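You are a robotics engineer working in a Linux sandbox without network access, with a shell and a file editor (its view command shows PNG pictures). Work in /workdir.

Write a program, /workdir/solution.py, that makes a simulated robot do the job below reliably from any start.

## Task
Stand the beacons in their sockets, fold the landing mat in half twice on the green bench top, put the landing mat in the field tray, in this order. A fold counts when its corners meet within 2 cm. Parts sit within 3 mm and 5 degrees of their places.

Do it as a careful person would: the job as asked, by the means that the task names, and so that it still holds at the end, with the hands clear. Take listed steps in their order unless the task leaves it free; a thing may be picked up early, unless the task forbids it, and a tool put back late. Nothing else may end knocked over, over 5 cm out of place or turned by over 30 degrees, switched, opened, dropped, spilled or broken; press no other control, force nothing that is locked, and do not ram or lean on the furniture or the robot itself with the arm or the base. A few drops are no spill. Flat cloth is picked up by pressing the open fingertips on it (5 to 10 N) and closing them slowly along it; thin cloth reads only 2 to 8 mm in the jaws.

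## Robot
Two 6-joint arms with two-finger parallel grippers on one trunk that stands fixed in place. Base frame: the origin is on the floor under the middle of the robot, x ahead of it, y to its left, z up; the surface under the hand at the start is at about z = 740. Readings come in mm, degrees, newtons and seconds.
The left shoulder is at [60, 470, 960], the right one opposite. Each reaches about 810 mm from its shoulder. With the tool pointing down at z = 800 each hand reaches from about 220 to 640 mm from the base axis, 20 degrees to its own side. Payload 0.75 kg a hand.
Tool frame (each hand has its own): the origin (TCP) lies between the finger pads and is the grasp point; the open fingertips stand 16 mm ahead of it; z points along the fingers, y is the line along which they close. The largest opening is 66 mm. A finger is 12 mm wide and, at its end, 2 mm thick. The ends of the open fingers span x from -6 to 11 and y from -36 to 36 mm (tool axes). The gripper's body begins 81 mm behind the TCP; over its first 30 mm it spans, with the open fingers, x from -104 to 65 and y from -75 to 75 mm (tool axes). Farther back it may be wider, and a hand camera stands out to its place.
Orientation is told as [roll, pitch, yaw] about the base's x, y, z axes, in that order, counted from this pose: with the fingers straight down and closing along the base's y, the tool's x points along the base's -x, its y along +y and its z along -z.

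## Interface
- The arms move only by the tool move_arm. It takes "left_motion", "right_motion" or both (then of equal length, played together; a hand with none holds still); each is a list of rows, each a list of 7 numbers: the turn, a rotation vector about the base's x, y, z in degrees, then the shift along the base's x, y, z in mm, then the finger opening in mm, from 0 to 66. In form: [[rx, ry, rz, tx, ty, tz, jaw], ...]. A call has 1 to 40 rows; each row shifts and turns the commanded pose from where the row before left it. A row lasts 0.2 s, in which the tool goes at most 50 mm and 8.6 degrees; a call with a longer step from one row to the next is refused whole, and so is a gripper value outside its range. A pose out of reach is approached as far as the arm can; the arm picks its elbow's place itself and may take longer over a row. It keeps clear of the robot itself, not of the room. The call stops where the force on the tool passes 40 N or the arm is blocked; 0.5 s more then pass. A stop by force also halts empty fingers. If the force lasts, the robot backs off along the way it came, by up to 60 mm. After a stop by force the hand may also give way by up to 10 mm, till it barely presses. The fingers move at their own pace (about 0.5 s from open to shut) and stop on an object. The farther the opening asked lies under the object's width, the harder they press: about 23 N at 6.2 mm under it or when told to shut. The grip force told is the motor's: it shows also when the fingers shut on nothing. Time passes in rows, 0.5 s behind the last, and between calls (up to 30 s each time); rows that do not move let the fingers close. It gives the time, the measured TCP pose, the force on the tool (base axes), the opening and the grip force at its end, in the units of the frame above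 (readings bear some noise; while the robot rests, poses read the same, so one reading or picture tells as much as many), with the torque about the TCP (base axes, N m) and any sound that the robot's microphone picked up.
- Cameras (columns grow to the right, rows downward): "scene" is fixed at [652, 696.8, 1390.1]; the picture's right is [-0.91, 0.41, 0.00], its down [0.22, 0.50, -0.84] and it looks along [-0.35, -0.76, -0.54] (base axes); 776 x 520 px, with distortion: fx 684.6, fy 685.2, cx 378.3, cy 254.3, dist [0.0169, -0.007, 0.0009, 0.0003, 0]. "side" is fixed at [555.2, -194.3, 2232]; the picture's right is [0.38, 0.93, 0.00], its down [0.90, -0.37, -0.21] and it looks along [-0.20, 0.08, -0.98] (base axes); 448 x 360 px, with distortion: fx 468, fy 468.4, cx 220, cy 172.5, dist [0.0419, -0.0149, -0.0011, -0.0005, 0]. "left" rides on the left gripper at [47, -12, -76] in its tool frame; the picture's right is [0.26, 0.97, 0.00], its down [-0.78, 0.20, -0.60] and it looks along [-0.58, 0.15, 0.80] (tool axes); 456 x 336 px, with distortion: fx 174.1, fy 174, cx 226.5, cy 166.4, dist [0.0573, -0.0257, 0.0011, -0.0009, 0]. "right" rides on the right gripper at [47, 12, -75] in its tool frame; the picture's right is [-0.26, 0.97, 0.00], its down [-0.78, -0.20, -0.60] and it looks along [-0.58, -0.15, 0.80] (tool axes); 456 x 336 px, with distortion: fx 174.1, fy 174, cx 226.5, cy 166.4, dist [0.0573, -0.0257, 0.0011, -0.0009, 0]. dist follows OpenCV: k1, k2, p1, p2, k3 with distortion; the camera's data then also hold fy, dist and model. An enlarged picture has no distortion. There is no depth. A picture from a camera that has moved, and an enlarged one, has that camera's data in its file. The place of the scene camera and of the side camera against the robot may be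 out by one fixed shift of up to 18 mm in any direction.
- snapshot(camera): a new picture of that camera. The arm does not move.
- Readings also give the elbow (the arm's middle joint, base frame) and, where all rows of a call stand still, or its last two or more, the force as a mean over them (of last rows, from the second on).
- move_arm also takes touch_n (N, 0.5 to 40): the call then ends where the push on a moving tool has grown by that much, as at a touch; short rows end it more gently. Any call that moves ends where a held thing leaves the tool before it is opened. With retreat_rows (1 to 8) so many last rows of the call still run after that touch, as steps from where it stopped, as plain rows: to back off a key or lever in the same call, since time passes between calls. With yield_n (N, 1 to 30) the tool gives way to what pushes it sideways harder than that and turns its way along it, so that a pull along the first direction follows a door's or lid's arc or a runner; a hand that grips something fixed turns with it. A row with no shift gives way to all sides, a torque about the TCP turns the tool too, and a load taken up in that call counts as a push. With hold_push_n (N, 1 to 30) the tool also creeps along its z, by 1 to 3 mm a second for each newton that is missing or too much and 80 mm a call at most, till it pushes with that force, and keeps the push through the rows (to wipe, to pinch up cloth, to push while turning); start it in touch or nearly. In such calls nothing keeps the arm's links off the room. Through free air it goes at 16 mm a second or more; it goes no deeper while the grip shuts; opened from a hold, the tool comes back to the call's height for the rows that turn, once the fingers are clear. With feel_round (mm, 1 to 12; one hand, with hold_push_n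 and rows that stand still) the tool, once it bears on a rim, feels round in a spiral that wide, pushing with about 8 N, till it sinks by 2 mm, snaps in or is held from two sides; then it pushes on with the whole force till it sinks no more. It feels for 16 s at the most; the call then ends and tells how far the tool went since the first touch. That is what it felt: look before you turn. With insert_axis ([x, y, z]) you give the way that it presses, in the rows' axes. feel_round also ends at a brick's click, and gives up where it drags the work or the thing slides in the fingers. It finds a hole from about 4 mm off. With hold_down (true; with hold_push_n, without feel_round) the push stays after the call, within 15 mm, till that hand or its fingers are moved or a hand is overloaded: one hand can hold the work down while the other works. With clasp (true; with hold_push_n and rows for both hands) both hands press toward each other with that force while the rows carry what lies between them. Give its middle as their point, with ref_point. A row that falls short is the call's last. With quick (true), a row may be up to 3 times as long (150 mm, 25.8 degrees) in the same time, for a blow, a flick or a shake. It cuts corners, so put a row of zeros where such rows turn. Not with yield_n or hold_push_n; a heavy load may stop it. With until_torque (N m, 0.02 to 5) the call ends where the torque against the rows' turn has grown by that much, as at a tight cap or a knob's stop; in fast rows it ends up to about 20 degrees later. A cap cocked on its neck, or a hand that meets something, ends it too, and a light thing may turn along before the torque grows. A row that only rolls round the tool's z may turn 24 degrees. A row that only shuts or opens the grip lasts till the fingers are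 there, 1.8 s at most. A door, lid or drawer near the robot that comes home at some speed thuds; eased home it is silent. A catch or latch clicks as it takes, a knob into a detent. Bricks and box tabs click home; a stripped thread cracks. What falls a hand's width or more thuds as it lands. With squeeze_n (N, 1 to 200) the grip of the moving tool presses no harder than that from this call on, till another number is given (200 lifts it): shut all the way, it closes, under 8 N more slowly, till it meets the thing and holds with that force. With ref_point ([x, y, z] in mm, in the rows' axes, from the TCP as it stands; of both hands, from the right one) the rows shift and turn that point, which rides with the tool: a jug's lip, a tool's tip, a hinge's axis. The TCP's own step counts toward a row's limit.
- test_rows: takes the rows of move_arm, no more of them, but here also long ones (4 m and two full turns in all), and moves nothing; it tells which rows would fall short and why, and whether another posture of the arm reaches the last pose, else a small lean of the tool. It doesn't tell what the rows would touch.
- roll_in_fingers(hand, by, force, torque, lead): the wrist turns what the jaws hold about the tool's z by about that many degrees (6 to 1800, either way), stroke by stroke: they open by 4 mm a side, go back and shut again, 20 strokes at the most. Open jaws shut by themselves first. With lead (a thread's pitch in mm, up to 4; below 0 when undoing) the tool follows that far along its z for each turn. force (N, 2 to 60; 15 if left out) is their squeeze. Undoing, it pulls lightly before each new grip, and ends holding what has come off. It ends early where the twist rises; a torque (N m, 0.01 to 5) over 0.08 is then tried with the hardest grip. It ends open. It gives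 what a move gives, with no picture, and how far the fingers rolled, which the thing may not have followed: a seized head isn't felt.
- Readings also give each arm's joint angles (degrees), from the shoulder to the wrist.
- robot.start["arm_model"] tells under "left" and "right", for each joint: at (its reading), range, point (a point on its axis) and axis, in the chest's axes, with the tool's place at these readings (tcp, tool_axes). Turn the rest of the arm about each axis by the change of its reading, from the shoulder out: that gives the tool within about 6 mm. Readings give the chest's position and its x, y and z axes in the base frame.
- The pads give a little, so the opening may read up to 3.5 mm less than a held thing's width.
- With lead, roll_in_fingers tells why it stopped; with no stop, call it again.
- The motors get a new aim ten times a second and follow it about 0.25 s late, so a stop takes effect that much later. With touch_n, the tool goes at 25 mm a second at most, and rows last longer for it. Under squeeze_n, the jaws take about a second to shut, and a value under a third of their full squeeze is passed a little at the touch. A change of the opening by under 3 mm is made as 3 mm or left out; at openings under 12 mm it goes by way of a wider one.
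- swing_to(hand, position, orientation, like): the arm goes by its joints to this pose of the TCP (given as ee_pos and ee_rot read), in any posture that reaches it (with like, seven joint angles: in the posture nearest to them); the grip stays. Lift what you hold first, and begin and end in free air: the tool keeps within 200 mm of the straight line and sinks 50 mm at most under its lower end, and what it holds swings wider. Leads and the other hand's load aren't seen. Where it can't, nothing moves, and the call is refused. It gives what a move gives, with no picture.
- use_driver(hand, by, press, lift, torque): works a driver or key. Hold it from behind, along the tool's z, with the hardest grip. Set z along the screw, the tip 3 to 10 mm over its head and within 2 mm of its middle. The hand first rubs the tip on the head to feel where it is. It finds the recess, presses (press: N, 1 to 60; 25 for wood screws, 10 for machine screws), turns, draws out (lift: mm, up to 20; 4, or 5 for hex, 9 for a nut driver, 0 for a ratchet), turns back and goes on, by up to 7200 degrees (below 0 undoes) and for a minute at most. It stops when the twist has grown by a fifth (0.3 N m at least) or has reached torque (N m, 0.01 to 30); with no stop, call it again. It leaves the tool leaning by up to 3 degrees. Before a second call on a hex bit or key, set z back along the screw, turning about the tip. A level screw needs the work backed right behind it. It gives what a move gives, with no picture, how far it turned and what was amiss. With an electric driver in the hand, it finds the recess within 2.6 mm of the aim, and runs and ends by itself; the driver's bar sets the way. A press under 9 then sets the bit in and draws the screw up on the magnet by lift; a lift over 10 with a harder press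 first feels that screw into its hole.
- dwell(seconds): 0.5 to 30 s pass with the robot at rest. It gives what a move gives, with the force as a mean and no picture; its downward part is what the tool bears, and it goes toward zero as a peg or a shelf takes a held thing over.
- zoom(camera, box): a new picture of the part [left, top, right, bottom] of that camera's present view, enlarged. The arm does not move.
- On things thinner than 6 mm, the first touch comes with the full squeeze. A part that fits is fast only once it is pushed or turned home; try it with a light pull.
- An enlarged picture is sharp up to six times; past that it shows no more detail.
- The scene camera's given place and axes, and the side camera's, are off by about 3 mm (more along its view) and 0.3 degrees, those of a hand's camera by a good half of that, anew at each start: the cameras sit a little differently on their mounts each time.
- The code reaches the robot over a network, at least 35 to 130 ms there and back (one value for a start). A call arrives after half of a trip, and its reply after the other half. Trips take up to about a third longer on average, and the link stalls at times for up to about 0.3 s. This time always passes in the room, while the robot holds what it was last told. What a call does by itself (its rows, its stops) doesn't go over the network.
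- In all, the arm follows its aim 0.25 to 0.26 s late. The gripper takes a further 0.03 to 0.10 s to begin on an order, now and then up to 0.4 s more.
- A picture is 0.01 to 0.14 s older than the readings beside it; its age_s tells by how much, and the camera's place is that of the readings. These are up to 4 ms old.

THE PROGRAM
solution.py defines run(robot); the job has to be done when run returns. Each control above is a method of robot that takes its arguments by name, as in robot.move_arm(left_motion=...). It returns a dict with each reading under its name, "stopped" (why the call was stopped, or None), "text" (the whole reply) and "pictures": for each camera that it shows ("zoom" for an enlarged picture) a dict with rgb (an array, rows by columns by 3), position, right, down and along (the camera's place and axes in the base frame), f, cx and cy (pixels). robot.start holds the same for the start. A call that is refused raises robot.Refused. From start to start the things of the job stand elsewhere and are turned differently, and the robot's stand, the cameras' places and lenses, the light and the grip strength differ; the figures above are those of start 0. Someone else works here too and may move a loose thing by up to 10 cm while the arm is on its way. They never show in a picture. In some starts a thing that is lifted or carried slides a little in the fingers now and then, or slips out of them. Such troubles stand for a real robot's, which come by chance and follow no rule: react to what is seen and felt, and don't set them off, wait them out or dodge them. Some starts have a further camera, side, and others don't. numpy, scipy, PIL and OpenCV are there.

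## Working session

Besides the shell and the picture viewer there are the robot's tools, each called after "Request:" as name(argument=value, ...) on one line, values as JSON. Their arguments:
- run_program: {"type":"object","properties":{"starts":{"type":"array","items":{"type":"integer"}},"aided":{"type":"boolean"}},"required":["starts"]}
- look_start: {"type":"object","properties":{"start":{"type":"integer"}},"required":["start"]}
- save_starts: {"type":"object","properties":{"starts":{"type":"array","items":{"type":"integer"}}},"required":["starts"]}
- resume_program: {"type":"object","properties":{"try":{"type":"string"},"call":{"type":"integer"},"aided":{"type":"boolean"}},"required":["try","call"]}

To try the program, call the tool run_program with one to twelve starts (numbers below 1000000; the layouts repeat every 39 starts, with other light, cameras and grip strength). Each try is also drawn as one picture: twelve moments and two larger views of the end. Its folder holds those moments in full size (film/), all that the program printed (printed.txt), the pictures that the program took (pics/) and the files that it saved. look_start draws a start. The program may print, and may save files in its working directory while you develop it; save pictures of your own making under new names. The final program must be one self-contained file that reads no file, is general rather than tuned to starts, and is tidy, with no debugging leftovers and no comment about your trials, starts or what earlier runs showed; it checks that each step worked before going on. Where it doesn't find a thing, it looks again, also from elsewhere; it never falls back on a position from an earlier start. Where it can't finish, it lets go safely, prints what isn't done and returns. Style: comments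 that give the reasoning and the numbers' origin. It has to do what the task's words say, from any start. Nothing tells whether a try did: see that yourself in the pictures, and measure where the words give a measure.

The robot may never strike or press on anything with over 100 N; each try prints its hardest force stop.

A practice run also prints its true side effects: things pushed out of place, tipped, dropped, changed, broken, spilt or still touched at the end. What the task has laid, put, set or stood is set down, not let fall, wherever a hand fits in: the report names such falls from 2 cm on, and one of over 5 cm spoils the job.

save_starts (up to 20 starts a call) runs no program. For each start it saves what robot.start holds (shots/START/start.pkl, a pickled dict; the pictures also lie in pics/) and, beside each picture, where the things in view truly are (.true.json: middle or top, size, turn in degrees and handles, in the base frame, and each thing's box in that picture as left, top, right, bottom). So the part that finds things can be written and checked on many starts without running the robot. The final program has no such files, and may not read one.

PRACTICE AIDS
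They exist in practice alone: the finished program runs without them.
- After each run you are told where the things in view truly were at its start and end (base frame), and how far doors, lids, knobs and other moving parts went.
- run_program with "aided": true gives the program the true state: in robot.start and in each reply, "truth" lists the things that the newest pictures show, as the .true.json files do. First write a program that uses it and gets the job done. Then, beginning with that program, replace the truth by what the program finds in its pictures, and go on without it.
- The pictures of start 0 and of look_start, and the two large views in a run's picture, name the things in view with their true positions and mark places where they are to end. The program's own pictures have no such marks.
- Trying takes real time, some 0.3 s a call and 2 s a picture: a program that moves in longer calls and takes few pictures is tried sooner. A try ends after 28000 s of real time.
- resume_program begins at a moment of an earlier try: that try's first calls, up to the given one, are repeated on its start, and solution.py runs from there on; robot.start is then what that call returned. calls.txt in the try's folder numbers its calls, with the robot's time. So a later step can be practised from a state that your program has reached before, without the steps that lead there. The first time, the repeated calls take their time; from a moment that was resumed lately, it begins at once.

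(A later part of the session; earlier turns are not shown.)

```bash
cd /workdir; cat src/60_fold.py; cat dev/e19.py
```

```text
# ---------------------------------------------------------------- steps 2 and 3: the mat

OUTWARD = {"left": 1, "right": -1}
MIDLINE = -55.0        # y of the first fold: both hands can then reach the strip's right end
PLEAT = PINCH_JAWS - 2 * OUTSIDE       # the length of cloth that a pinch takes up


class Folding:
    """Spreads the mat, folds it twice and takes it to the tray. The mat lies rumpled, with a
    corner turned over, so it is first hung up by its near edge and laid down flat."""

    def __init__(self, rig, room):
        self.rig, self.room = rig, room
        self.pincher = Pincher(rig, room)

    def look(self, *region):
        self.rig.park()
        mat = self.room.look_at_mat(*region)
        if mat.outline is None:
            raise Trouble("the mat was not found")
        return mat

    def move(self, poses, **options):
        """Carry the mat through a list of poses of both hands."""
        self.rig.follow({side: [pose[side] for pose in poses] for side in poses[0]}, **options)
        self.check(poses[0])

    def check(self, sides):
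        if any(self.rig.opening(side) < CLOTH for side in sides):
            raise Trouble("the mat slipped out of the fingers")

    # ---- spreading

    @staticmethod
    def near_holds(mat):
        corners = sorted(sorted(mat.corners(), key=lambda c: c.tip[0])[:2], key=lambda c: -c.tip[1])
        return {side: Hold(c.tip, way(heading_of(c.inward) - 45 * OUTWARD[side]),
                           way(heading_of(c.inward) + 45 * OUTWARD[side]), jaws=54.0 if side == "left" else PINCH_JAWS).within_reach(side)
                for side, c in zip(SIDES, corners)}

    def draw_clear(self, mat, holds, lack):
        """Draw the mat away from the robot's stand by a fingertip on its far side; pushing it
        would crease it."""
        rig = self.rig
        far = sorted(sorted(mat.corners(), key=lambda c: c.tip[0])[2:], key=lambda c: -c.tip[1])
        point = far[0].tip + 85 * unit(far[1].tip - far[0].tip) + 26 * unit(holds["left"].tip - far[0].tip)
        pull = unit(sum(max(lack[side], 0) * unit(point - holds[side].tip) for side in SIDES))
        pull = at_height(pull * (max(lack.values()) + 22) / pull[0], 0)
        point = at_height(point, BENCH + 1)
        pose = tips_at(point, reaching("left", point + pull, tool_axes(heading_of(point - SHOULDER["left"]))).R)
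        rig.go({"left": pose.shifted(100 * UP)}, step=48.0, jaws={"left": 14})
        rig.hand_view("left", self.room.marks)
        for height in (45, 16):
            rig.go({"left": pose.shifted(height * UP)})
        rig.hold_still(["left"], 10, hold_push_n=4, insert_axis=DOWN)
        rig.go({"left": rig.pose("left").shifted(pull)}, step=10.0, hold_push_n=4, insert_axis=DOWN)
        rig.rise(["left"], 80, 30.0)
        say('PREDRAG', rnd(list(lack.values())), rnd(point), rnd(pull))  #DEV

    def take_near_edge(self):
        for _ in range(4):
            mat = self.look()
            holds = self.near_holds(mat)
            lack = {side: 9 - stand_clearance(hold.pose()) for side, hold in holds.items()}
            if max(lack.values()) < 0:
                return self.pincher.take(holds)
            self.draw_clear(mat, holds, lack)
        raise Trouble("the mat lies too close to the robot")

    def spread(self, span):
        """Hang the mat up, far out, and draw it toward the robot so that it lands edge first."""
        def both(x, height, slack=0.0, aside=0.0):
            return {side: reaching(side, np.array([x, MIDLINE + aside + out * (span - slack) / 2, BENCH + height]),
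                                   tool_axes(-90 * out)) for side, out in OUTWARD.items()}

        self.move([{side: self.rig.pose(side).shifted([30, 0, 130]) for side in SIDES}], step=30.0)
        self.move([both(420, 300, 20), both(500, 375, 10), both(610, 365)], step=30.0)
        self.rig.hold_still(SIDES, 5)
        self.move([both(505, 285), both(295, 150), both(240, 140)], step=25.0)
        dev_state(self.rig, 'LAID', (350, -160), (560, 340))  #DEV

    # ---- folding

    def fold_over(self, targets, insets, span):
        """Lay the held corners on `targets`, along an arc about the crease that is to form."""
        rig, radius = self.rig, (MAT - PLEAT) / 2

        def over(back, height):
            along = unit(targets["left"] - targets["right"])
            extra = max(0.0, norm(targets["left"] - targets["right"]) - sum(insets.values()) - span) / 2
            return {side: reaching(side, at_height(targets[side] - out * (insets[side] + extra) * along
                                                   + (back - DEV['beyond'][side]) * left_of(along), BENCH + height),
                                   tool_axes(heading_of(-out * along))) for side, out in OUTWARD.items()}

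        def arc(angle):
            forward, height = (radius - 14) * way(angle)
            return over(radius - forward, height)

        for angles, reach in (((100, 80), 80), ((50,), 45)):
            self.move([arc(angle) for angle in angles], step=25.0)
            along = unit(targets["left"] - targets["right"])
            for side, out in OUTWARD.items():
                view = rig.hand_view(side)[0]
                tip = corner_near(view, targets[side], out * along - left_of(along), reach)
                targets[side] = targets[side] if tip is None else tip
                say('AIM', side, tip is not None, rnd(targets[side]), 'nearest true', rnd(min(own()[:, :2] - targets[side], key=norm)))  #DEV
        self.move([arc(28), over(5, 32)], step=18.0)
        self.move([over(0, 17)])
        rig.settle(over(0, 9), within=2.5, degrees=2, tries=2)
        self.check(SIDES)
        DEV['tips'] = {s: rig.tips(s) for s in SIDES}; dev_state(rig, 'BEFORE', hands=['right']); say('  aim', rnd(list(targets.values())), 'insets', rnd(list(insets.values())))  #DEV
        rig.set_jaws(dict.fromkeys(SIDES, 10))
        back = at_height(left_of(unit(targets["left"] - targets["right"])), 0)
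        rig.go({side: rig.pose(side).shifted(36 * back) for side in SIDES}, step=9.0)
        rig.rise(SIDES, 90, 20.0)
        return (targets["left"] + targets["right"]) / 2

    def fold_once(self):
        holds = self.take_near_edge()
        insets = {side: hold.inset for side, hold in holds.items()}
        span = MAT - sum(insets.values()) - 3
        self.spread(span)
        targets = {side: np.array([455.0, MIDLINE + 172 * out]) for side, out in OUTWARD.items()}
        return self.fold_over(targets, {side: inset + 1 for side, inset in insets.items()}, span + 3)

    def middle_holds(self, strip, lower_edge):
        """The strip is only 160 mm wide. The right hand stands upright near its open edge; the left
        leans in from the robot's side, as far as it takes to clear the right."""
        corners = sorted((c.tip for c in strip.corners()), key=lambda p: p[1])
        (crease_r, open_r), (crease_l, open_l) = sorted(corners[:2], key=lambda p: p[0]), sorted(corners[2:], key=lambda p: p[0])
        lengthwise = unit(crease_l + open_l - crease_r - open_r)
        across = -left_of(lengthwise)

        def on_outline(point, sense):
            d = strip.outline - point
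            return point + sense * np.max(sense * d[np.abs(d @ lengthwise) < 3] @ across) * across

        near, far = on_outline((crease_l + crease_r) / 2, -1) + 16 * across, on_outline((open_l + open_r) / 2, 1)
        far = far - (24 + np.clip((far - lower_edge) @ across, 0, 20)) * across
        near, far = near + DEV['shift'] * lengthwise, far + DEV['shift'] * lengthwise
        for lean in range(14, 46, 2):
            holds = {"left": Hold(near, across, lengthwise, 0.0, lean, DEV['midjaws'], on_edge=False),
                     "right": Hold(far, across, lengthwise, 0.0, -max(0, lean - 28) / 2, DEV['midjaws'], on_edge=False)}
            if gap_between(holds["left"].pose(), holds["right"].pose()) > 24:
                break
        say('F2 holds', rnd([h.edge for h in holds.values()]), lean, 'gap', rnd(gap_between(holds["left"].pose(), holds["right"].pose())), 'spare', rnd([reach_to_spare(s, holds[s].pose()) for s in SIDES]), 'stand', rnd(stand_clearance(holds['left'].pose())), 'true mid', rnd((own()[0] + own()[1]) / 2), rnd((own()[2] + own()[3]) / 2))  #DEV
        return holds

    def fold_again(self, strip, lower_edge):
        rig = self.rig
        holds = self.middle_holds(strip, lower_edge)
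        rig.go({side: hold.pose(130).shifted([0, 110 * OUTWARD[side], 0]) for side, hold in holds.items()}, step=48.0)
        holds = self.pincher.take(holds)
        span, (x, y) = norm((rig.tips("left") - rig.tips("right"))[:2]) + DEV['taut'], rig.tips("left")[:2]

        def both(y, height):
            return {side: reaching(side, np.array([x + (side == "right") * span, y, BENCH + height]), tool_axes(0, holds[side].lean), side == "right")
                    for side in SIDES}

        self.move([both(y, 70)], step=20.0)
        self.move([both(y, 160), both(60, 160)], step=25.0)
        rig.settle(both(60, 160), within=4, degrees=3, tries=2)
        dev_state(rig, 'HANG2')  #DEV
        for y, height in ((5, 120), (-50, 80), (-105, 34)):
            self.move([both(y, height)], step=20.0)
        rig.settle(both(-120, 12), within=4, degrees=3, tries=2)
        dev_state(rig, 'LAID2')  #DEV
        rig.set_jaws(dict.fromkeys(SIDES, 20))
        rig.rise(SIDES, 90, 20.0)

    def close_corners(self, packet, side, kind, floor=BENCH):
        rig = self.rig
        corners = [c.tip for c in packet.corners()]
        k = int(np.argmax(np.sum(corners, 1)))
        tip, (spine, crease) = corners[k], (corners[k - 1], corners[(k + 1) % 4])
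        diagonal = unit(unit(tip - spine) + unit(tip - crease))
        a, b = way(heading_of(diagonal) + 45), way(heading_of(diagonal) - 45)
        near = packet.outline[norm(packet.outline - tip) < 40]
        hull = np.max(near @ a) * a + np.max(near @ b) * b
        jaws = DEV['gjaws']
        if kind[0] == 'd':
            hold = Hold(tip, -left_of(diagonal), -diagonal, 0.0, jaws=jaws, outside=-5.0)
        elif kind[0] == 'v':
            hold = Hold(hull - 24 * diagonal, diagonal, left_of(diagonal), 0.0, jaws=jaws, on_edge=False)
        elif kind[0] == 'x':
            hold = Hold(hull - 16 * a, a if side == "right" else -a, -b, 0.0, jaws=jaws, outside=-5.0 if kind[1:] else 4.0)
        else:
            hold = Hold(hull - 16 * b, b, -a, 0.0, jaws=jaws, outside=-5.0 if kind[1:] else 4.0)
        hold = hold._replace(floor=floor).within_reach(side)
        say('G', kind, 'tip', rnd(tip), 'hull', rnd(hull), 'edge', rnd(hold.edge), 'lean', hold.lean)  #DEV
        self.pincher.pinch({side: hold})
        rig.rise([side], floor - BENCH + 10, 12.0)
        rig.set_jaws({side: 16})
        rig.rise([side], 80, 20.0)

    # ---- into the tray

    def stow(self, packet):
        """Taken by its last crease, the packet trails with its layers in place."""
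        rig, room = self.rig, self.room
        corners = sorted((c.tip for c in packet.corners()), key=lambda p: p[1])
        near, far = sorted(corners[:2], key=lambda p: p[0])
        along = way(np.clip(heading_of(far - near), -25, 25))
        inward = left_of(along)
        depth = (np.mean(corners[2:], 0) - (near + far) / 2) @ inward
        room.look_at_tray()
        self.pincher.take({"right": Hold((near + far) / 2, along, inward, 0.0, jaws=DEV['sjaws'], tilt=0.0, outside=6.0).within_reach("right")}, level=False)
        tray = room.tray

        def at(left, height):
            return {"right": tips_at(at_height(tray.middle + left * left_of(tray.ahead), BENCH + height), tool_axes(heading_of(tray.ahead)))}

        end = -(depth / 2 + 5)
        dev_state(rig, 'SPINE')  #DEV
        rig.rise(["right"], 25)
        self.move([at(235, 30), at(160, 58), at(0, 58), at(end + 15, 38)], step=15.0)
        rig.settle(at(end, 16), within=3, degrees=2)
        rig.set_jaws({"right": 20})
        rig.rise(["right"], 90, 20.0)
STARTS = [1, 17, 3, 6, 7, 20, 11, 14, 16, 19, 24, 33]
def run(robot):
    try: job(robot)
    except Trouble as t: say('GAVE UP', t); print('GAVE UP', t)
def job(robot):
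    n = STARTS.index(which(robot)); DEV['quiet'] = True
    DEV['beyond'] = dict(left=-5, right=11); DEV['shift'] = 4; DEV['midjaws'] = 58.0; DEV['taut'] = (0, 8)[n // 6]; DEV['gjaws'] = 50.0; DEV['sjaws'] = (30.0, 38.0)[n // 3 % 2]
    kinds = (('d', 'v'), ('x', 'y'), ('xo', 'yo'))[n % 3]
    say('VAR', kinds, DEV['taut'], DEV['sjaws'])
    rig = Rig(robot); room = Room(rig); room.survey(); set_frame(room, room.look_at_mat())
    Beacons(rig, room).run(); say('BEACONS done', rig.readings['clock'])
    f = Folding(rig, room)
    lower = f.fold_once()
    strip = f.look((200, -300), (600, 200)); t = own(); dev_state(rig, 'F1', (290, -250), (510, 130))
    say('FOLD1 err', rnd(t[0] - t[3]), rnd(t[1] - t[2]), 'open', opened())
    f.fold_again(strip, lower)
    def look(tag, low=(220, -280), high=(580, 180)):
        packet = f.look(low, high); c = own()[:, :2].mean(0) - 25; dev_state(rig, tag, c - 85, c + 85); report(tag + '='); return packet
    packet = look('F2')
    if spread(own()) > 90: raise Trouble('fold 2')
    DEV['down'] = True
    for k, kind in enumerate(kinds):
        f.close_corners(packet, 'left', kind); packet = look('G%d' % k)
    DEV['down'] = False
    f.stow(packet); c = room.tray.middle; look('IN', c - 140, c + 140)
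```

```bash
cd /workdir; cat src/50_pinch.py src/30_rig.py src/35_room.py src/25_mat.py src/05_dev.py
```

```text
# ---------------------------------------------------------------- taking hold of cloth

PINCH_JAWS = 46.0      # narrower pinches only push the cloth together; wider ones crease more of it
OUTSIDE = 4.0          # the outer finger stands on the bench, this far off the edge
INSET = 13.0           # from a corner along its edge: the whole 12 mm finger stays on the cloth
CLOTH = 0.3            # held cloth reads 0.6 mm or more, empty jaws read 0
PUSH = 8.0             # the task's 5 to 10 N
INNER_BEARS = 0.17     # N m: the push on a fingertip 23 mm off the middle gives 0.2 and more


class Hold(NamedTuple):
    """A pinch across an edge of the cloth, `inset` from a corner's tip (0: no corner is near).
    The hand looks along the edge, and comes down with its outer finger lower by `tilt`."""
    tip: np.ndarray
    along: np.ndarray
    inward: np.ndarray
    inset: float = INSET
    lean: float = 0.0
    jaws: float = PINCH_JAWS
    tilt: float = 3.5
    floor: float = BENCH
    on_edge: bool = True
    outside: float = OUTSIDE

    @property
    def edge(self):
        return self.tip + self.inset * self.along

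    @property
    def axis(self):
        """Turning about this lowers the inner finger."""
        return at_height(left_of(self.inward), 0)

    def pose(self, height=0.0, more_tilt=0.0):
        middle = self.edge + self.on_edge * (self.jaws / 2 - self.outside) * self.inward
        R = turn(-(self.tilt + more_tilt) * self.axis) @ tool_axes(heading_of(self.along), self.lean)
        return tips_at(at_height(middle, self.floor + height), R)

    def within_reach(self, side):
        """The same pinch with the least lean that lets the arm get there."""
        return min((self._replace(lean=lean) for lean in range(-40, 46, 5)),
                   key=lambda hold: abs(hold.lean) + 20 * max(0, 18 - reach_to_spare(side, hold.pose())))


def corner_near(view, guess, outward, radius):
    """The point of the mat's outline near `guess` that lies farthest `outward`; None if the
    picture doesn't show one with bench round it."""
    plan = Plan([view], guess - radius - 70, guess + radius + 70)
    outline = Mat(plan).outline
    if outline is None or not (norm(outline - guess) < radius).any():
        return None
    near = outline[norm(outline - guess) < radius]
    tip = near[(near @ outward).argmax()].astype(float)
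    save_plan('corner', plan, [outline], [guess, tip]); say('  corner d%d' % DEV['n'], rnd(tip), 'was', rnd(guess))  #DEV
    seen = plan.at(morph(plan.known, cv2.MORPH_ERODE, 3), [tip])[0] > 0.5
    return tip if seen and norm(tip - guess) < radius - 3 else None


def edge_near(view, hold):
    """The hold, shifted so that its outer finger just misses the outermost layer."""
    plan = Plan([view], hold.edge - 110, hold.edge + 110)
    outline = Mat(plan).outline
    if outline is None or not hold.on_edge:
        return hold
    save_plan('edge', plan, [outline], [hold.edge])  #DEV
    across, along = (outline - hold.edge) @ hold.inward, (outline - hold.edge) @ hold.along
    near = (np.abs(along) < 9) & (np.abs(across) < 25) & (plan.at(morph(plan.known, cv2.MORPH_ERODE, 3), outline) > 0.5)
    if near.sum() < 8:
        return hold
    say('  edge d%d off %.1f' % (DEV['n'], np.percentile(across[near], 20)))  #DEV
    return hold._replace(tip=hold.tip + np.percentile(across[near], 20) * hold.inward)


class Pincher:
    """Pinches edges of the mat with one hand or with both at once."""

    def __init__(self, rig, room):
        self.rig, self.room = rig, room

    def pinch(self, holds, level=True):
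        rig = self.rig
        holds = self.come_down(holds)
        self.level(holds) if level else self.press(holds, 3.0)
        if DEV.get('down'): brief(rig, 'DOWN', list(holds)[0])  #DEV
        rig.play({side: [(np.zeros(3), np.zeros(3), jaw) for jaw in (*(hold.jaws - np.arange(4, 25, 4)), 0, 0)]
                  for side, hold in holds.items()}, hold_push_n=PUSH if level else 3.0, insert_axis=DOWN)
        if DEV.get('down'): brief(rig, 'SHUT %.1f' % rig.opening(list(holds)[0]), list(holds)[0])  #DEV
        self.room.forget_mat()
        return holds

    def take(self, holds, level=True):
        """Pinch and ease off the bench. Returns the holds, with the insets as they came out."""
        rig, taken = self.rig, {}
        for attempt in range(3):
            wanted = self.pinch({side: hold for side, hold in holds.items() if side not in taken}, level or attempt > 0)
            insets = {side: (rig.tips(side)[:2] - hold.tip) @ hold.along for side, hold in wanted.items()}
            weak = [side for side in wanted if rig.readings[side + "_finger_force"] < 12]
            if weak:      # the gripper stopped at the first touch
                rig.play({side: [(np.zeros(3), np.zeros(3), jaw) for jaw in (3.5, 0.0)] for side in weak})
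            rig.rise(wanted, 20, 12.0)
            say('PINCH', [(s, rig.opening(s), rig.readings[s + '_finger_force'], rnd(insets[s]), rnd(rig.tips(s))) for s in wanted])  #DEV
            taken.update({side: hold._replace(inset=insets[side]) for side, hold in wanted.items()
                          if rig.opening(side) > CLOTH})
            if len(taken) == len(holds):
                return taken
            holds = {**holds, **wanted}
        raise Trouble("the mat could not be pinched")

    def come_down(self, holds):
        """Close in on the edges by the hands' own pictures. The hands only sink and untilt, since
        the joints' friction shifts a hand whenever it reverses."""
        rig, room = self.rig, self.room
        rig.rise(holds, 70)
        rig.go({side: hold.pose(80, 2) for side, hold in holds.items()}, step=48.0,
               jaws={side: hold.jaws for side, hold in holds.items()}, squeeze_n=20)
        for side, hold in holds.items():
            view = rig.hand_view(side, room.marks)[0]
            tip = corner_near(view, hold.tip, -np.sign(hold.inset) * hold.along - hold.inward, 60) if hold.inset else None
            holds[side] = edge_near(view, hold) if tip is None else hold._replace(tip=tip)
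        rig.go({side: hold.pose(45, 2) for side, hold in holds.items()})
        holds = {side: edge_near(rig.hand_view(side, room.marks)[0], hold) for side, hold in holds.items()}
        for height, tilt in ((28, 1.5), (20, 1.0), (15, 0.5), (12, 0.0)):
            rig.go({side: hold.pose(height, tilt) for side, hold in holds.items()})
        return holds

    def press(self, sides, push=PUSH):
        """The soft arm needs some 25 mm of creep to cross the gap and build up the push."""
        rig = self.rig
        for _ in range(3):
            if not rig.hold_still(sides, 13, hold_push_n=push, hold_down=True, insert_axis=DOWN):
                break

    def level(self, holds):
        """A pinch needs both fingertips down, which takes the closing line level within a degree;
        the readings don't tell it that well. So each hand lands on its outer finger and rolls
        until the torque shows that the inner one bears."""
        rig = self.rig
        self.press(holds)
        rolls, rolled = dict.fromkeys(holds, 0.7), dict.fromkeys(holds, 0)
        for _ in range(18):
            rig.play({side: [(rolls[side] * hold.axis, np.zeros(3), hold.jaws)] + [(np.zeros(3), np.zeros(3), hold.jaws)] * 2
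                      for side, hold in holds.items()}, hold_push_n=PUSH, hold_down=True, insert_axis=DOWN)
            for side, hold in holds.items():
                bears = np.array(rig.readings[side + "_torque"]) @ hold.axis < -INNER_BEARS
                DEV.setdefault('T' + side, []).append((rnd(np.degrees(np.arcsin(rig.pose(side).R[:, 2] @ at_height(hold.inward, 0))), 1), rnd(100 * np.array(rig.readings[side + "_torque"]) @ hold.axis)))  #DEV
                if rolls[side] < 0:
                    rolls[side] = 0.7
                elif rolls[side] and bears:      # at the very first step it may have borne all along
                    rolls[side] = 0.0 if rolled[side] else -3.5
                rolled[side] += 1
            if not any(rolls.values()):
                break
        for side in holds:      # the touch also tells the hand's true height
            say('  LEVEL', side, 'z', rnd(rig.tips(side)[2] - BENCH, 1), 'off', rnd((rig.tips(side)[:2] - holds[side].edge) @ holds[side].inward - holds[side].on_edge * (holds[side].jaws / 2 - holds[side].outside), 1), DEV.pop('T' + side))  #DEV
            rig.error[side] = rig.error[side].shifted((holds[side].floor - rig.tips(side)[2]) * UP)


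# ---------------------------------------------------------------- the robot

SIDES = ("left", "right")
LOST = "the held thing left the tool"      # two reasons for which the robot ends a call
SHORT = "out of reach"


class Trouble(Exception):
    """A step did not work; the text says which."""


class Rig:
    """The arms and cameras. Poses given to it and taken from it are true poses in the frame of
    the main fixed camera; it keeps, for each hand, how far the readings lie from those."""

    def __init__(self, robot):
        self.robot = robot
        self.readings = robot.start
        pictures = robot.start["pictures"]
        if "scene" not in pictures: pictures = {n: robot.snapshot(camera=n)["pictures"][n] for n in ("side", "scene")}  #DEV
        if "clock" not in robot.start: self.readings = robot.dwell(seconds=0.5)  #DEV
        self.fixed = {name: View(pictures[name]) for name in ("side", "scene") if name in pictures}
        self.fixed_fits = {}
        self.jaw = dict.fromkeys(SIDES, WIDE)
        self.error = {side: Pose(np.zeros(3), np.eye(3)) for side in SIDES}
        self.located = dict.fromkeys(SIDES, False)

    def read_pose(self, side):
        R = Rotation.from_euler("xyz", self.readings[side + "_ee_rot"], degrees=True).as_matrix() @ FINGERS_DOWN
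        return Pose(np.array(self.readings[side + "_ee_pos"], float), R)

    def pose(self, side):
        read, error = self.read_pose(side), self.error[side]
        return Pose(read.p + error.p, error.R @ read.R)

    def tips(self, side):
        pose = self.pose(side)
        return pose.p + TIP * pose.R[:, 2]

    def opening(self, side):
        return self.readings[side + "_opening"]

    def play(self, rows, **options):
        """One call of move_arm with rows of (turn, shift, jaw) for each hand; returns why it ended early."""
        motions = {side + "_motion": [[*map(float, w), *map(float, d), float(jaw)] for w, d, jaw in some]
                   for side, some in rows.items()}
        self.readings = self.robot.move_arm(**motions, **options)
        for side, some in rows.items():
            self.jaw[side] = some[-1][2]
        log_move(self, rows, options)  #DEV
        return self.readings["stopped"] or next((why for why in (LOST, SHORT) if why in self.readings["text"]), None)

    def follow(self, paths, step=40.0, jaws=None, **options):
        """Move the hands together through lists of poses, `step` mm a row at the most. Rows are
        reckoned from the measured pose, so the joints' lag does not pile up. A pose out of reach
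        ends the robot's call; the path then goes on with the next one."""
        last = {side: self.pose(side) for side in paths}
        rows, legs_done = {side: [] for side in paths}, []
        jaws = {**self.jaw, **(jaws or {})}
        for number, goals in enumerate(zip(*paths.values()), 1):
            legs = {side: (turn_vector(goal.R @ last[side].R.T), goal.p - last[side].p)
                    for side, goal in zip(paths, goals)}
            count = int(max(max(norm(w) / 8.0, norm(d) / step) for w, d in legs.values())) + 1
            for side, (w, d) in legs.items():
                rows[side] += [(w / count, d / count, jaws[side])] * count
            legs_done += [number] * count
            last = dict(zip(paths, goals))
        for first in range(0, len(legs_done), 40):
            why = self.play({side: some[first:first + 40] for side, some in rows.items()}, **options)
            if why == SHORT:
                row = re.search(r"row (\d+)", self.readings["text"])
                done = legs_done[min(first + (int(row.group(1)) if row else 40), len(legs_done)) - 1]
                return self.follow({side: path[done:] for side, path in paths.items()}, step, jaws, **options)
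            if why:
                return why
        return None

    def go(self, goals, **options):
        return self.follow({side: [goal] for side, goal in goals.items()}, **options)

    def settle(self, goals, within=1.5, degrees=0.5, tries=3):
        """Joint friction leaves the tool short of its aim; repeating the rest closes in on it."""
        for _ in range(tries):
            off = {side: goal for side, goal in goals.items()
                   if norm(goal.p - self.pose(side).p) > within
                   or norm(turn_vector(goal.R @ self.pose(side).R.T)) > degrees}
            if not off or self.go(off):
                break

    def set_jaws(self, jaws, **options):
        return self.play({side: [(np.zeros(3), np.zeros(3), jaw)] for side, jaw in jaws.items()}, **options)

    def hold_still(self, sides, rows, **options):
        return self.play({side: [(np.zeros(3), np.zeros(3), self.jaw[side])] * rows for side in sides}, **options)

    def rise(self, sides, height, step=25.0):
        """Straight up until the fingertips are that high over the bench. After a press the command
        lies up to 30 mm under the tool, and a call ends when something comes off the fingers, so
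        one move may not get there."""
        goals = {side: self.pose(side).shifted((BENCH + height - self.tips(side)[2]) * UP) for side in sides}
        for _ in range(4):
            low = {side: goal for side, goal in goals.items() if self.pose(side).p[2] < goal.p[2] - 3 - height / 8}
            if not low:
                break
            self.go(low, step=step)

    def lift(self, sides, by, step=25.0):
        self.rise(sides, min(self.tips(side)[2] for side in sides) - BENCH + by, step)

    def park(self, sides=SIDES):
        """Straight up, then out beside the shoulders, where the arms hide nothing on the bench."""
        for _ in range(3):
            paths = {}
            for side in sides:
                now, out = self.pose(side), np.sign(SHOULDER[side][1])
                goal = Pose(np.array([235.0, 625.0 * out, 1050.0]), tool_axes(0))
                if norm(goal.p - now.p) > 40:
                    up = now.shifted(UP * max(0.0, 900.0 - now.p[2]))
                    via = Pose(np.array([340.0, 420.0 * out, 1030.0]), goal.R) if now.p[1] * out < 420 else goal
                    paths[side] = [up, via, goal]
            if paths:
                self.follow(paths, step=48.0)

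    def balls(self, sides=SIDES):
        return np.vstack([arm_balls(side, self.pose(side)) for side in sides])

    def fixed_view(self, name, around=None):
        """A new picture from a fixed camera, enlarged on the points `around` if given."""
        if around is None:
< truncated lines 289-296 >
...name, box=[int(x) for x in (*(middle - half), *(middle + half))])
            view = View(reply["pictures"]["zoom"], name)
        log_truth(reply)  #DEV
        if name in self.fixed_fits:
            fit = self.fixed_fits[name]
            view.correct(turn(fit.turn), fit.shift, view.eye)
        view.blind = arm_shadow(view, self.balls())
        return view

    def hand_view(self, side, marks=None, load=None):
        """A new picture from a hand's camera, and the fit that places it among the marks. A good
        fit renews the hand's error: readings are off by up to 6 degrees and, with the fixed
        camera's own shift, 20 mm; from pose to pose that changes by about 1.5 degrees and 4 mm."""
        reply = self.robot.snapshot(camera=side)
        view = View(reply["pictures"][side], side)
        log_truth(reply)  #DEV
        read, error = self.read_pose(side), self.error[side]
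        shadow = finger_shadow(view, read, self.opening(side))
        view.correct(error.R, error.p, read.p)
        view.blind = shadow | arm_shadow(view, self.balls([s for s in SIDES if s != side]))
        if marks is None:
            return view, None
        if load is not None:
            view.blind |= shadow_of(view, load)
        pivot, doubt = read.p + error.p, (1.5, 4.0) if self.located[side] else (4.0, 10.0)
        fit = locate(view, marks, pivot, doubt)
        if fit.met.sum() < 0.6 * fit.in_sight.sum():     # perhaps caught on the wrong edges
            others = [locate(view, marks, pivot, doubt, first=first) for first in doubt[0] * np.r_[np.eye(3), -np.eye(3)]]
            fit = max([fit] + others, key=lambda f: f.met.sum())
        good = fit.met.sum() >= max(20, 0.3 * fit.in_sight.sum())
        if good:
            view.correct(turn(fit.turn), fit.shift, pivot)
            self.error[side] = Pose(error.p + fit.shift, turn(fit.turn) @ error.R)
            self.located[side] = True
        log_fit(self, side + ('' if good else '_BAD'), view, marks, fit)  #DEV
        return view, fit if good else None


# ---------------------------------------------------------------- what lies where

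def box(low, high, z=BENCH):
    return np.array([(x, y, z) for x in (low[0], high[0]) for y in (low[1], high[1])], float)


class Room:
    """What the cameras last showed of the bench, the tray, the beacons and the mat."""

    def __init__(self, rig):
        self.rig = rig
        self.main = next(iter(rig.fixed))
        self.bench = self.cloth = np.zeros((0, 7))
        self.tray, self.beacons = None, []

    @property
    def marks(self):
        return np.vstack([self.bench, self.cloth] + ([self.tray.marks()] if self.tray else []))

    def forget_mat(self):
        """Once the mat has been touched, its old edges would mislead the hands' cameras."""
        self.cloth = self.cloth[:0]

    def survey(self):
        rig = self.rig
        rig.park()
        whole = rig.fixed_view(self.main)
        self.bench = bench_marks(whole)
        self.cloth = edge_marks(whole, ORANGE, 9.0)
        for name in rig.fixed:
            if name != self.main:
                other = rig.fixed_view(name)
                rig.fixed_fits[name] = locate(other, self.marks, other.eye, (0.5, 15.0), (20, 12, 8, 5, 4))
                other.correct(turn(rig.fixed_fits[name].turn), rig.fixed_fits[name].shift, other.eye)  #DEV
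                log_fit(rig, name, other, self.marks, rig.fixed_fits[name])  #DEV
        self.look_at_tray()

    def views_of(self, low, high, marks):
        """Pictures of a part of the bench, one after another for as long as more are asked for:
        from the fixed cameras, then from the right hand held high over it."""
        for name in self.rig.fixed:
            yield self.rig.fixed_view(name, box(low, high))
        for y in (-480.0, -250.0):
            self.rig.go({"right": Pose(np.array([340.0, y, 1040.0]), tool_axes(0, -15))}, step=48.0)
            yield self.rig.hand_view("right", marks)[0]

    def look_at_tray(self):
        low, high = (150, -800), (600, -150)
        for view in self.views_of(low, high, np.vstack([self.bench, self.cloth])):
            tray = find_tray(view, low, high)
            if tray and view.name in self.rig.fixed:
                view = self.rig.fixed_view(view.name, box(tray.middle - 200, tray.middle + 160))
            tray = tray and fit_tray(view, tray)
            if tray:
                self.tray = tray
                say('tray', view.name, rnd(tray.origin, 1), rnd(heading_of(tray.ahead), 1))  #DEV
                return
        raise Trouble("the field tray was not found")

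    def look_at_beacons(self):
        self.beacons = []
        for view in self.views_of((170, -800), (800, 100), self.marks):
            for foot in find_domes(view):
                if all(norm(foot - other) > 30 for other in self.beacons):
                    fitted = fit_dome(view, foot + 4 * UP * self.tray.covers(foot), 0.5)
                    self.beacons.append(foot if fitted is None else fitted)
            if len(self.beacons) >= 3:
                break
        say('beacons', rnd(self.beacons))  #DEV

    def free_spot(self, near):
        """The place on bare bench, 55 mm from everything, that is nearest to `near`."""
        low, high = near - 200, near + 200
        plan = Plan([self.rig.fixed_view(name, box(low, high)) for name in self.rig.fixed], low, high)
        spots = np.argwhere(morph(plan.masks[GREEN] | ~plan.known, cv2.MORPH_ERODE, 55))[:, ::-1] + plan.low
        spots = spots[(spots[:, 0] > 280) & ~self.tray.covers(spots, 55)]
        return at_height(spots[norm(spots - near).argmin()] if len(spots) else near, BENCH)

    def look_at_mat(self, low=(150, -250), high=(800, 600)):
        views = [self.rig.fixed_view(name, box(low, high)) for name in self.rig.fixed]
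        self.cloth = edge_marks(views[0], ORANGE, 9.0)
        mat = Mat(Plan(views, low, high))
        if mat.outline is not None: save_plan('mat', mat.plan, [mat.outline], [c.tip for c in mat.corners()]); say('mat', rnd([c.tip for c in mat.corners()]), 'area %.2f' % (mat.area / MAT**2), mat.whole)  #DEV
        return mat


# ---------------------------------------------------------------- the mat in a plan

MAT = 360.0      # the mat's side and the width of its dark hem, measured in enlarged pictures
HEM = 8.0


class Corner(NamedTuple):
    """A corner of the mat's outline: its tip and the directions of its two edges. Seen from the
    tip, `port` is the edge on the left."""
    tip: np.ndarray
    port: np.ndarray
    starboard: np.ndarray

    @property
    def inward(self):
        return unit(self.port + self.starboard)


class Mat:
    """The mat's outline in a plan: the largest orange patch with its print and its hem."""

    def __init__(self, plan):
        self.plan = plan
        self.outline = None
        count, labels, stats, _ = cv2.connectedComponentsWithStats(
            morph(morph(plan.masks[ORANGE], cv2.MORPH_OPEN, 1), cv2.MORPH_CLOSE, 12).astype(np.uint8))
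        if count < 2 or stats[1:, cv2.CC_STAT_AREA].max() < 4000:
            return
        cloth = labels == 1 + stats[1:, cv2.CC_STAT_AREA].argmax()
        # At a square corner the hem reaches 1.4 times its width beyond the orange.
        hem = morph(cloth, cv2.MORPH_DILATE, int(1.5 * HEM) + 2) & ~plan.masks[GREEN] & ~plan.masks[AMBER] & plan.known
        rim = max(cv2.findContours(morph(cloth | hem, cv2.MORPH_OPEN, 1).astype(np.uint8), cv2.RETR_EXTERNAL,
                                   cv2.CHAIN_APPROX_NONE)[0], key=cv2.contourArea)
        if cv2.contourArea(rim, True) < 0:
            rim = rim[::-1]
        self.mask = cv2.fillPoly(np.zeros(cloth.shape, np.uint8), [rim], 1) > 0
        self.outline = rim[:, 0] + plan.low     # counterclockwise
        self.area = float(self.mask.sum())
        self.middle = np.argwhere(self.mask).mean(0)[::-1] + plan.low
        self.whole = not (morph(self.mask, cv2.MORPH_DILATE, 4) & ~plan.known).any()

    def corners(self):
        """The four corners of the largest quadrilateral in the outline, counterclockwise."""
        hull = np.sort(cv2.convexHull(self.outline.astype(np.float32), returnPoints=False)[:, 0])
        points = self.outline[hull]
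        best, picked = -1.0, None
        for i in range(len(points)):
            for j in range(i + 2, len(points)):
                height = (points - points[i]) @ left_of(points[j] - points[i])
                if np.ptp(height) > best:
                    best, picked = np.ptp(height), (i, j, height.argmin(), height.argmax())
        return [self.corner_at(hull[k]) for k in sorted(picked)]

    def corner_at(self, index):
        n = len(self.outline)
        tip = self.outline[index]
        edges = []
        for sense in (-1, 1):
            run = self.outline[(index + sense * np.arange(1, 70)) % n]
            run = run[(norm(run - tip) > 6) & (norm(run - tip) < 50)]
            edges.append(unit(run.mean(0) - tip) if len(run) else unit(self.middle - tip))
        return Corner(tip.astype(float), *edges)
import pickle, os, time, re
DEV = dict(calls=0, n=0, truth=None, quiet=False)
def rnd(v, k=0):
    import numpy as np
    v = np.round(np.asarray(v, float), k)
    return (v.astype(int) if k == 0 else v).tolist()
def say(*a):
    with open('log.txt', 'a') as f: print(*a, file=f)
def log_move(rig, rows, options):
    r = rig.readings; out = []
    for h in rows:
        P = rig.pose(h); e = Rotation.from_matrix(P.R @ FINGERS_DOWN).as_euler('xyz', degrees=True)
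        out.append(('%s %s %s F%s o%.1f g%.0f' % (h[0], rnd(P.p, 1), rnd(e, 1), rnd(r[h + '_force']), r[h + '_opening'], r[h + '_finger_force'])).replace(', ', ','))
    DEV['calls'] += 1
    n = len(next(iter(rows.values())))
    if r['clock'] - DEV.get('clock', 0) < 0.2 * n + 0.3 or 'short' in r['text'] or 'left the' in r['text']: say('  TEXT', n, 'rows:', ' / '.join(l for l in r['text'].splitlines() if not re.match(r'(left_|right_|chest|clock)', l))[:400])
    DEV['clock'] = r['clock']
    say(' %d t=%.0f' % (DEV['calls'], r['clock']), ' | '.join(out), ' '.join(k for k in options if k != 'insert_axis'), (r['stopped'] or '')[:110], r.get('sound') or '')
def log_truth(reply):
    DEV['calls'] += 1
    t = reply.get('truth')
    if t:
        t = t['things'] if isinstance(t, dict) else t
        DEV['truth'] = t
        for m in t:
            if m['name'] == 'landing mat' and m['own_corners'] != DEV.get('mat'):
                DEV['mat'] = m['own_corners']; say('  TRUE mat', rnd(m['own_corners']), 'top', m['top_z'], 'open', m['lies_open'])
def log_fit(rig, side, view, marks, fit):
    say(('  fit d%d %s %s %s sd%s %d/%d' % (DEV['n'] + 1, side, rnd(fit.turn, 1), rnd(fit.shift), rnd(fit.spread[:3], 1) + rnd(fit.spread[3:]), fit.met.sum(), fit.in_sight.sum())).replace(', ', ','))
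    im = view.rgb.copy(); uv = marks_in_picture(view, marks)[1]
    for (u, v), ok in zip(uv[fit.in_sight], fit.met[fit.in_sight]): cv2.circle(im, (int(round(u)), int(round(v))), 1, (0, 0, 255) if ok else (255, 0, 255), -1)
    save('fit_' + side, im)
def save(name, im):
    DEV['n'] += 1
    cv2.imwrite('d%03d_%s.png' % (DEV['n'], name), np.clip(im, 0, 255).astype(np.uint8)[..., ::-1])
def save_plan(name, plan, lines=(), dots=()):
    im = np.clip(plan.rgb, 0, 255).astype(np.uint8)
    for l in lines: cv2.polylines(im, [np.round(np.asarray(l) - plan.low).astype(np.int32)], False, (0, 255, 255), 1)
    for d in dots: cv2.circle(im, tuple(int(x) for x in np.round(np.asarray(d)[:2] - plan.low)), 3, (255, 0, 255), -1)
    save(name, im.transpose(1, 0, 2)[::-1, ::-1])
def log_dome(view, foot, uv, offset):
    if norm(foot - view.eye) > 400: return
    say('  dome d%d' % (DEV['n'] + 1), rnd(foot, 1), 'n', len(offset), 'rms %.2f' % np.sqrt(np.mean(offset**2)))
    if DEV['quiet']: return
    im = cv2.resize(view.rgb, None, fx=2, fy=2, interpolation=cv2.INTER_CUBIC)
    cv2.polylines(im, [np.round(silhouette(view, foot + BEACON) * 2 + 0.5).astype(np.int32)], True, (0, 255, 255), 1)
    for u, v in uv: cv2.circle(im, (int(round(2 * u + .5)), int(round(2 * v + .5))), 1, (0, 0, 255), -1)
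    save('dome', im)
def own():
    """True corners in the program's frame."""
    t = np.array(DEV['mat'], float); (y0, d0), (y1, d1) = DEV['frame']
    t[:, :2] += d0 + np.outer((t[:, 1] - y0) / (y1 - y0), d1 - d0); t[:, 2] -= 740
    return t
def set_frame(room, mat):
    ty = min((-445, -495, -545), key=lambda y: abs(y - room.tray.origin[1])); c0 = np.array(DEV['mat'][0][:2])
    seen = min((c.tip for c in mat.corners()), key=lambda p: np.linalg.norm(p - c0)); d0 = room.tray.origin - [273, ty]
    DEV['frame'] = (ty, d0), (c0[1], (seen - c0 + d0) / 2 if np.linalg.norm(seen - c0 - d0) < 14 else d0); say('frame', rnd(d0), rnd(seen - c0))
def keep(tag, rig, views, **extra):
    DEV['k'] = DEV.get('k', 0) + 1
    d = dict(views=[{k: v for k, v in w.__dict__.items() if k not in ('smooth', 'masks', 'levels')} for w in views], own=own() if 'frame' in DEV and 'mat' in DEV else None,
             tips={s: rig.tips(s) for s in SIDES}, R={s: rig.pose(s).R for s in SIDES}, **extra)
    pickle.dump(d, open('k%02d_%s.pkl' % (DEV['k'], tag), 'wb'))
def spread(t): return max(np.linalg.norm(p - q) for p in t for q in t)
def opened(): return [m for m in DEV['truth'] if m['name'] == 'landing mat'][0]['lies_open']
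def dev_state(rig, tag, low=None, high=None, hands=()):
    views = [rig.fixed_view(n, box(low, high)) for n in rig.fixed] if low is not None else []
    views += [rig.hand_view(s)[0] for s in hands]
    if not views: views = [rig.fixed_view(next(iter(rig.fixed)))]
    keep(tag, rig, views); t = own()
    say(tag, rnd(t), 'tips', rnd([rig.tips(s) - [0, 0, 740] for s in SIDES]), 'far %d' % norm(t[2] - t[3]), 'open', opened())
def report(tag):
    t = own(); say(tag, rnd(t - [*t[:, :2].mean(0), 0]), 'at', rnd(t[:, :2].mean(0)), 'spread', rnd(spread(t)), 'flat', rnd(spread(t[:, :2])), 'open', opened())
LAY = {0: [235, 317], 1: [301, 219], 2: [263, 219], 3: [249, 216], 4: [242, 228], 5: [283, 242], 6: [208, 274], 7: [300, 297], 8: [257, 231], 9: [269, 239], 10: [345, 335], 11: [281, 293], 12: [201, 255], 13: [211, 231], 14: [307, 235], 15: [272, 247], 16: [251, 296], 17: [324, 262], 18: [315, 384], 19: [282, 221], 20: [311, 267], 21: [257, 369], 22: [222, 349], 23: [212, 223], 24: [341, 282], 25: [266, 253], 26: [334, 302], 27: [250, 227], 28: [202, 240], 29: [334, 375], 30: [252, 274], 31: [259, 214], 32: [218, 221], 33: [268, 329], 34: [344, 340], 35: [261, 271], 36: [222, 293], 37: [350, 337], 38: [238, 198]}
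def which(robot):
    t = robot.start['truth']; t = t['things'] if isinstance(t, dict) else t
    c = np.array([m for m in t if m['name'] == 'landing mat'][0]['own_corners'])[0, :2]
    return min(LAY, key=lambda k: norm(c - LAY[k]))
def brief(rig, tag, side):
    rig.hand_view(side); t = own(); say('  ' + tag, rnd(t - [*rig.tips(side)[:2], 0]), 'tips', rnd(rig.tips(side) - [0, 0, 740]), 'spread', rnd(spread(t)))
```

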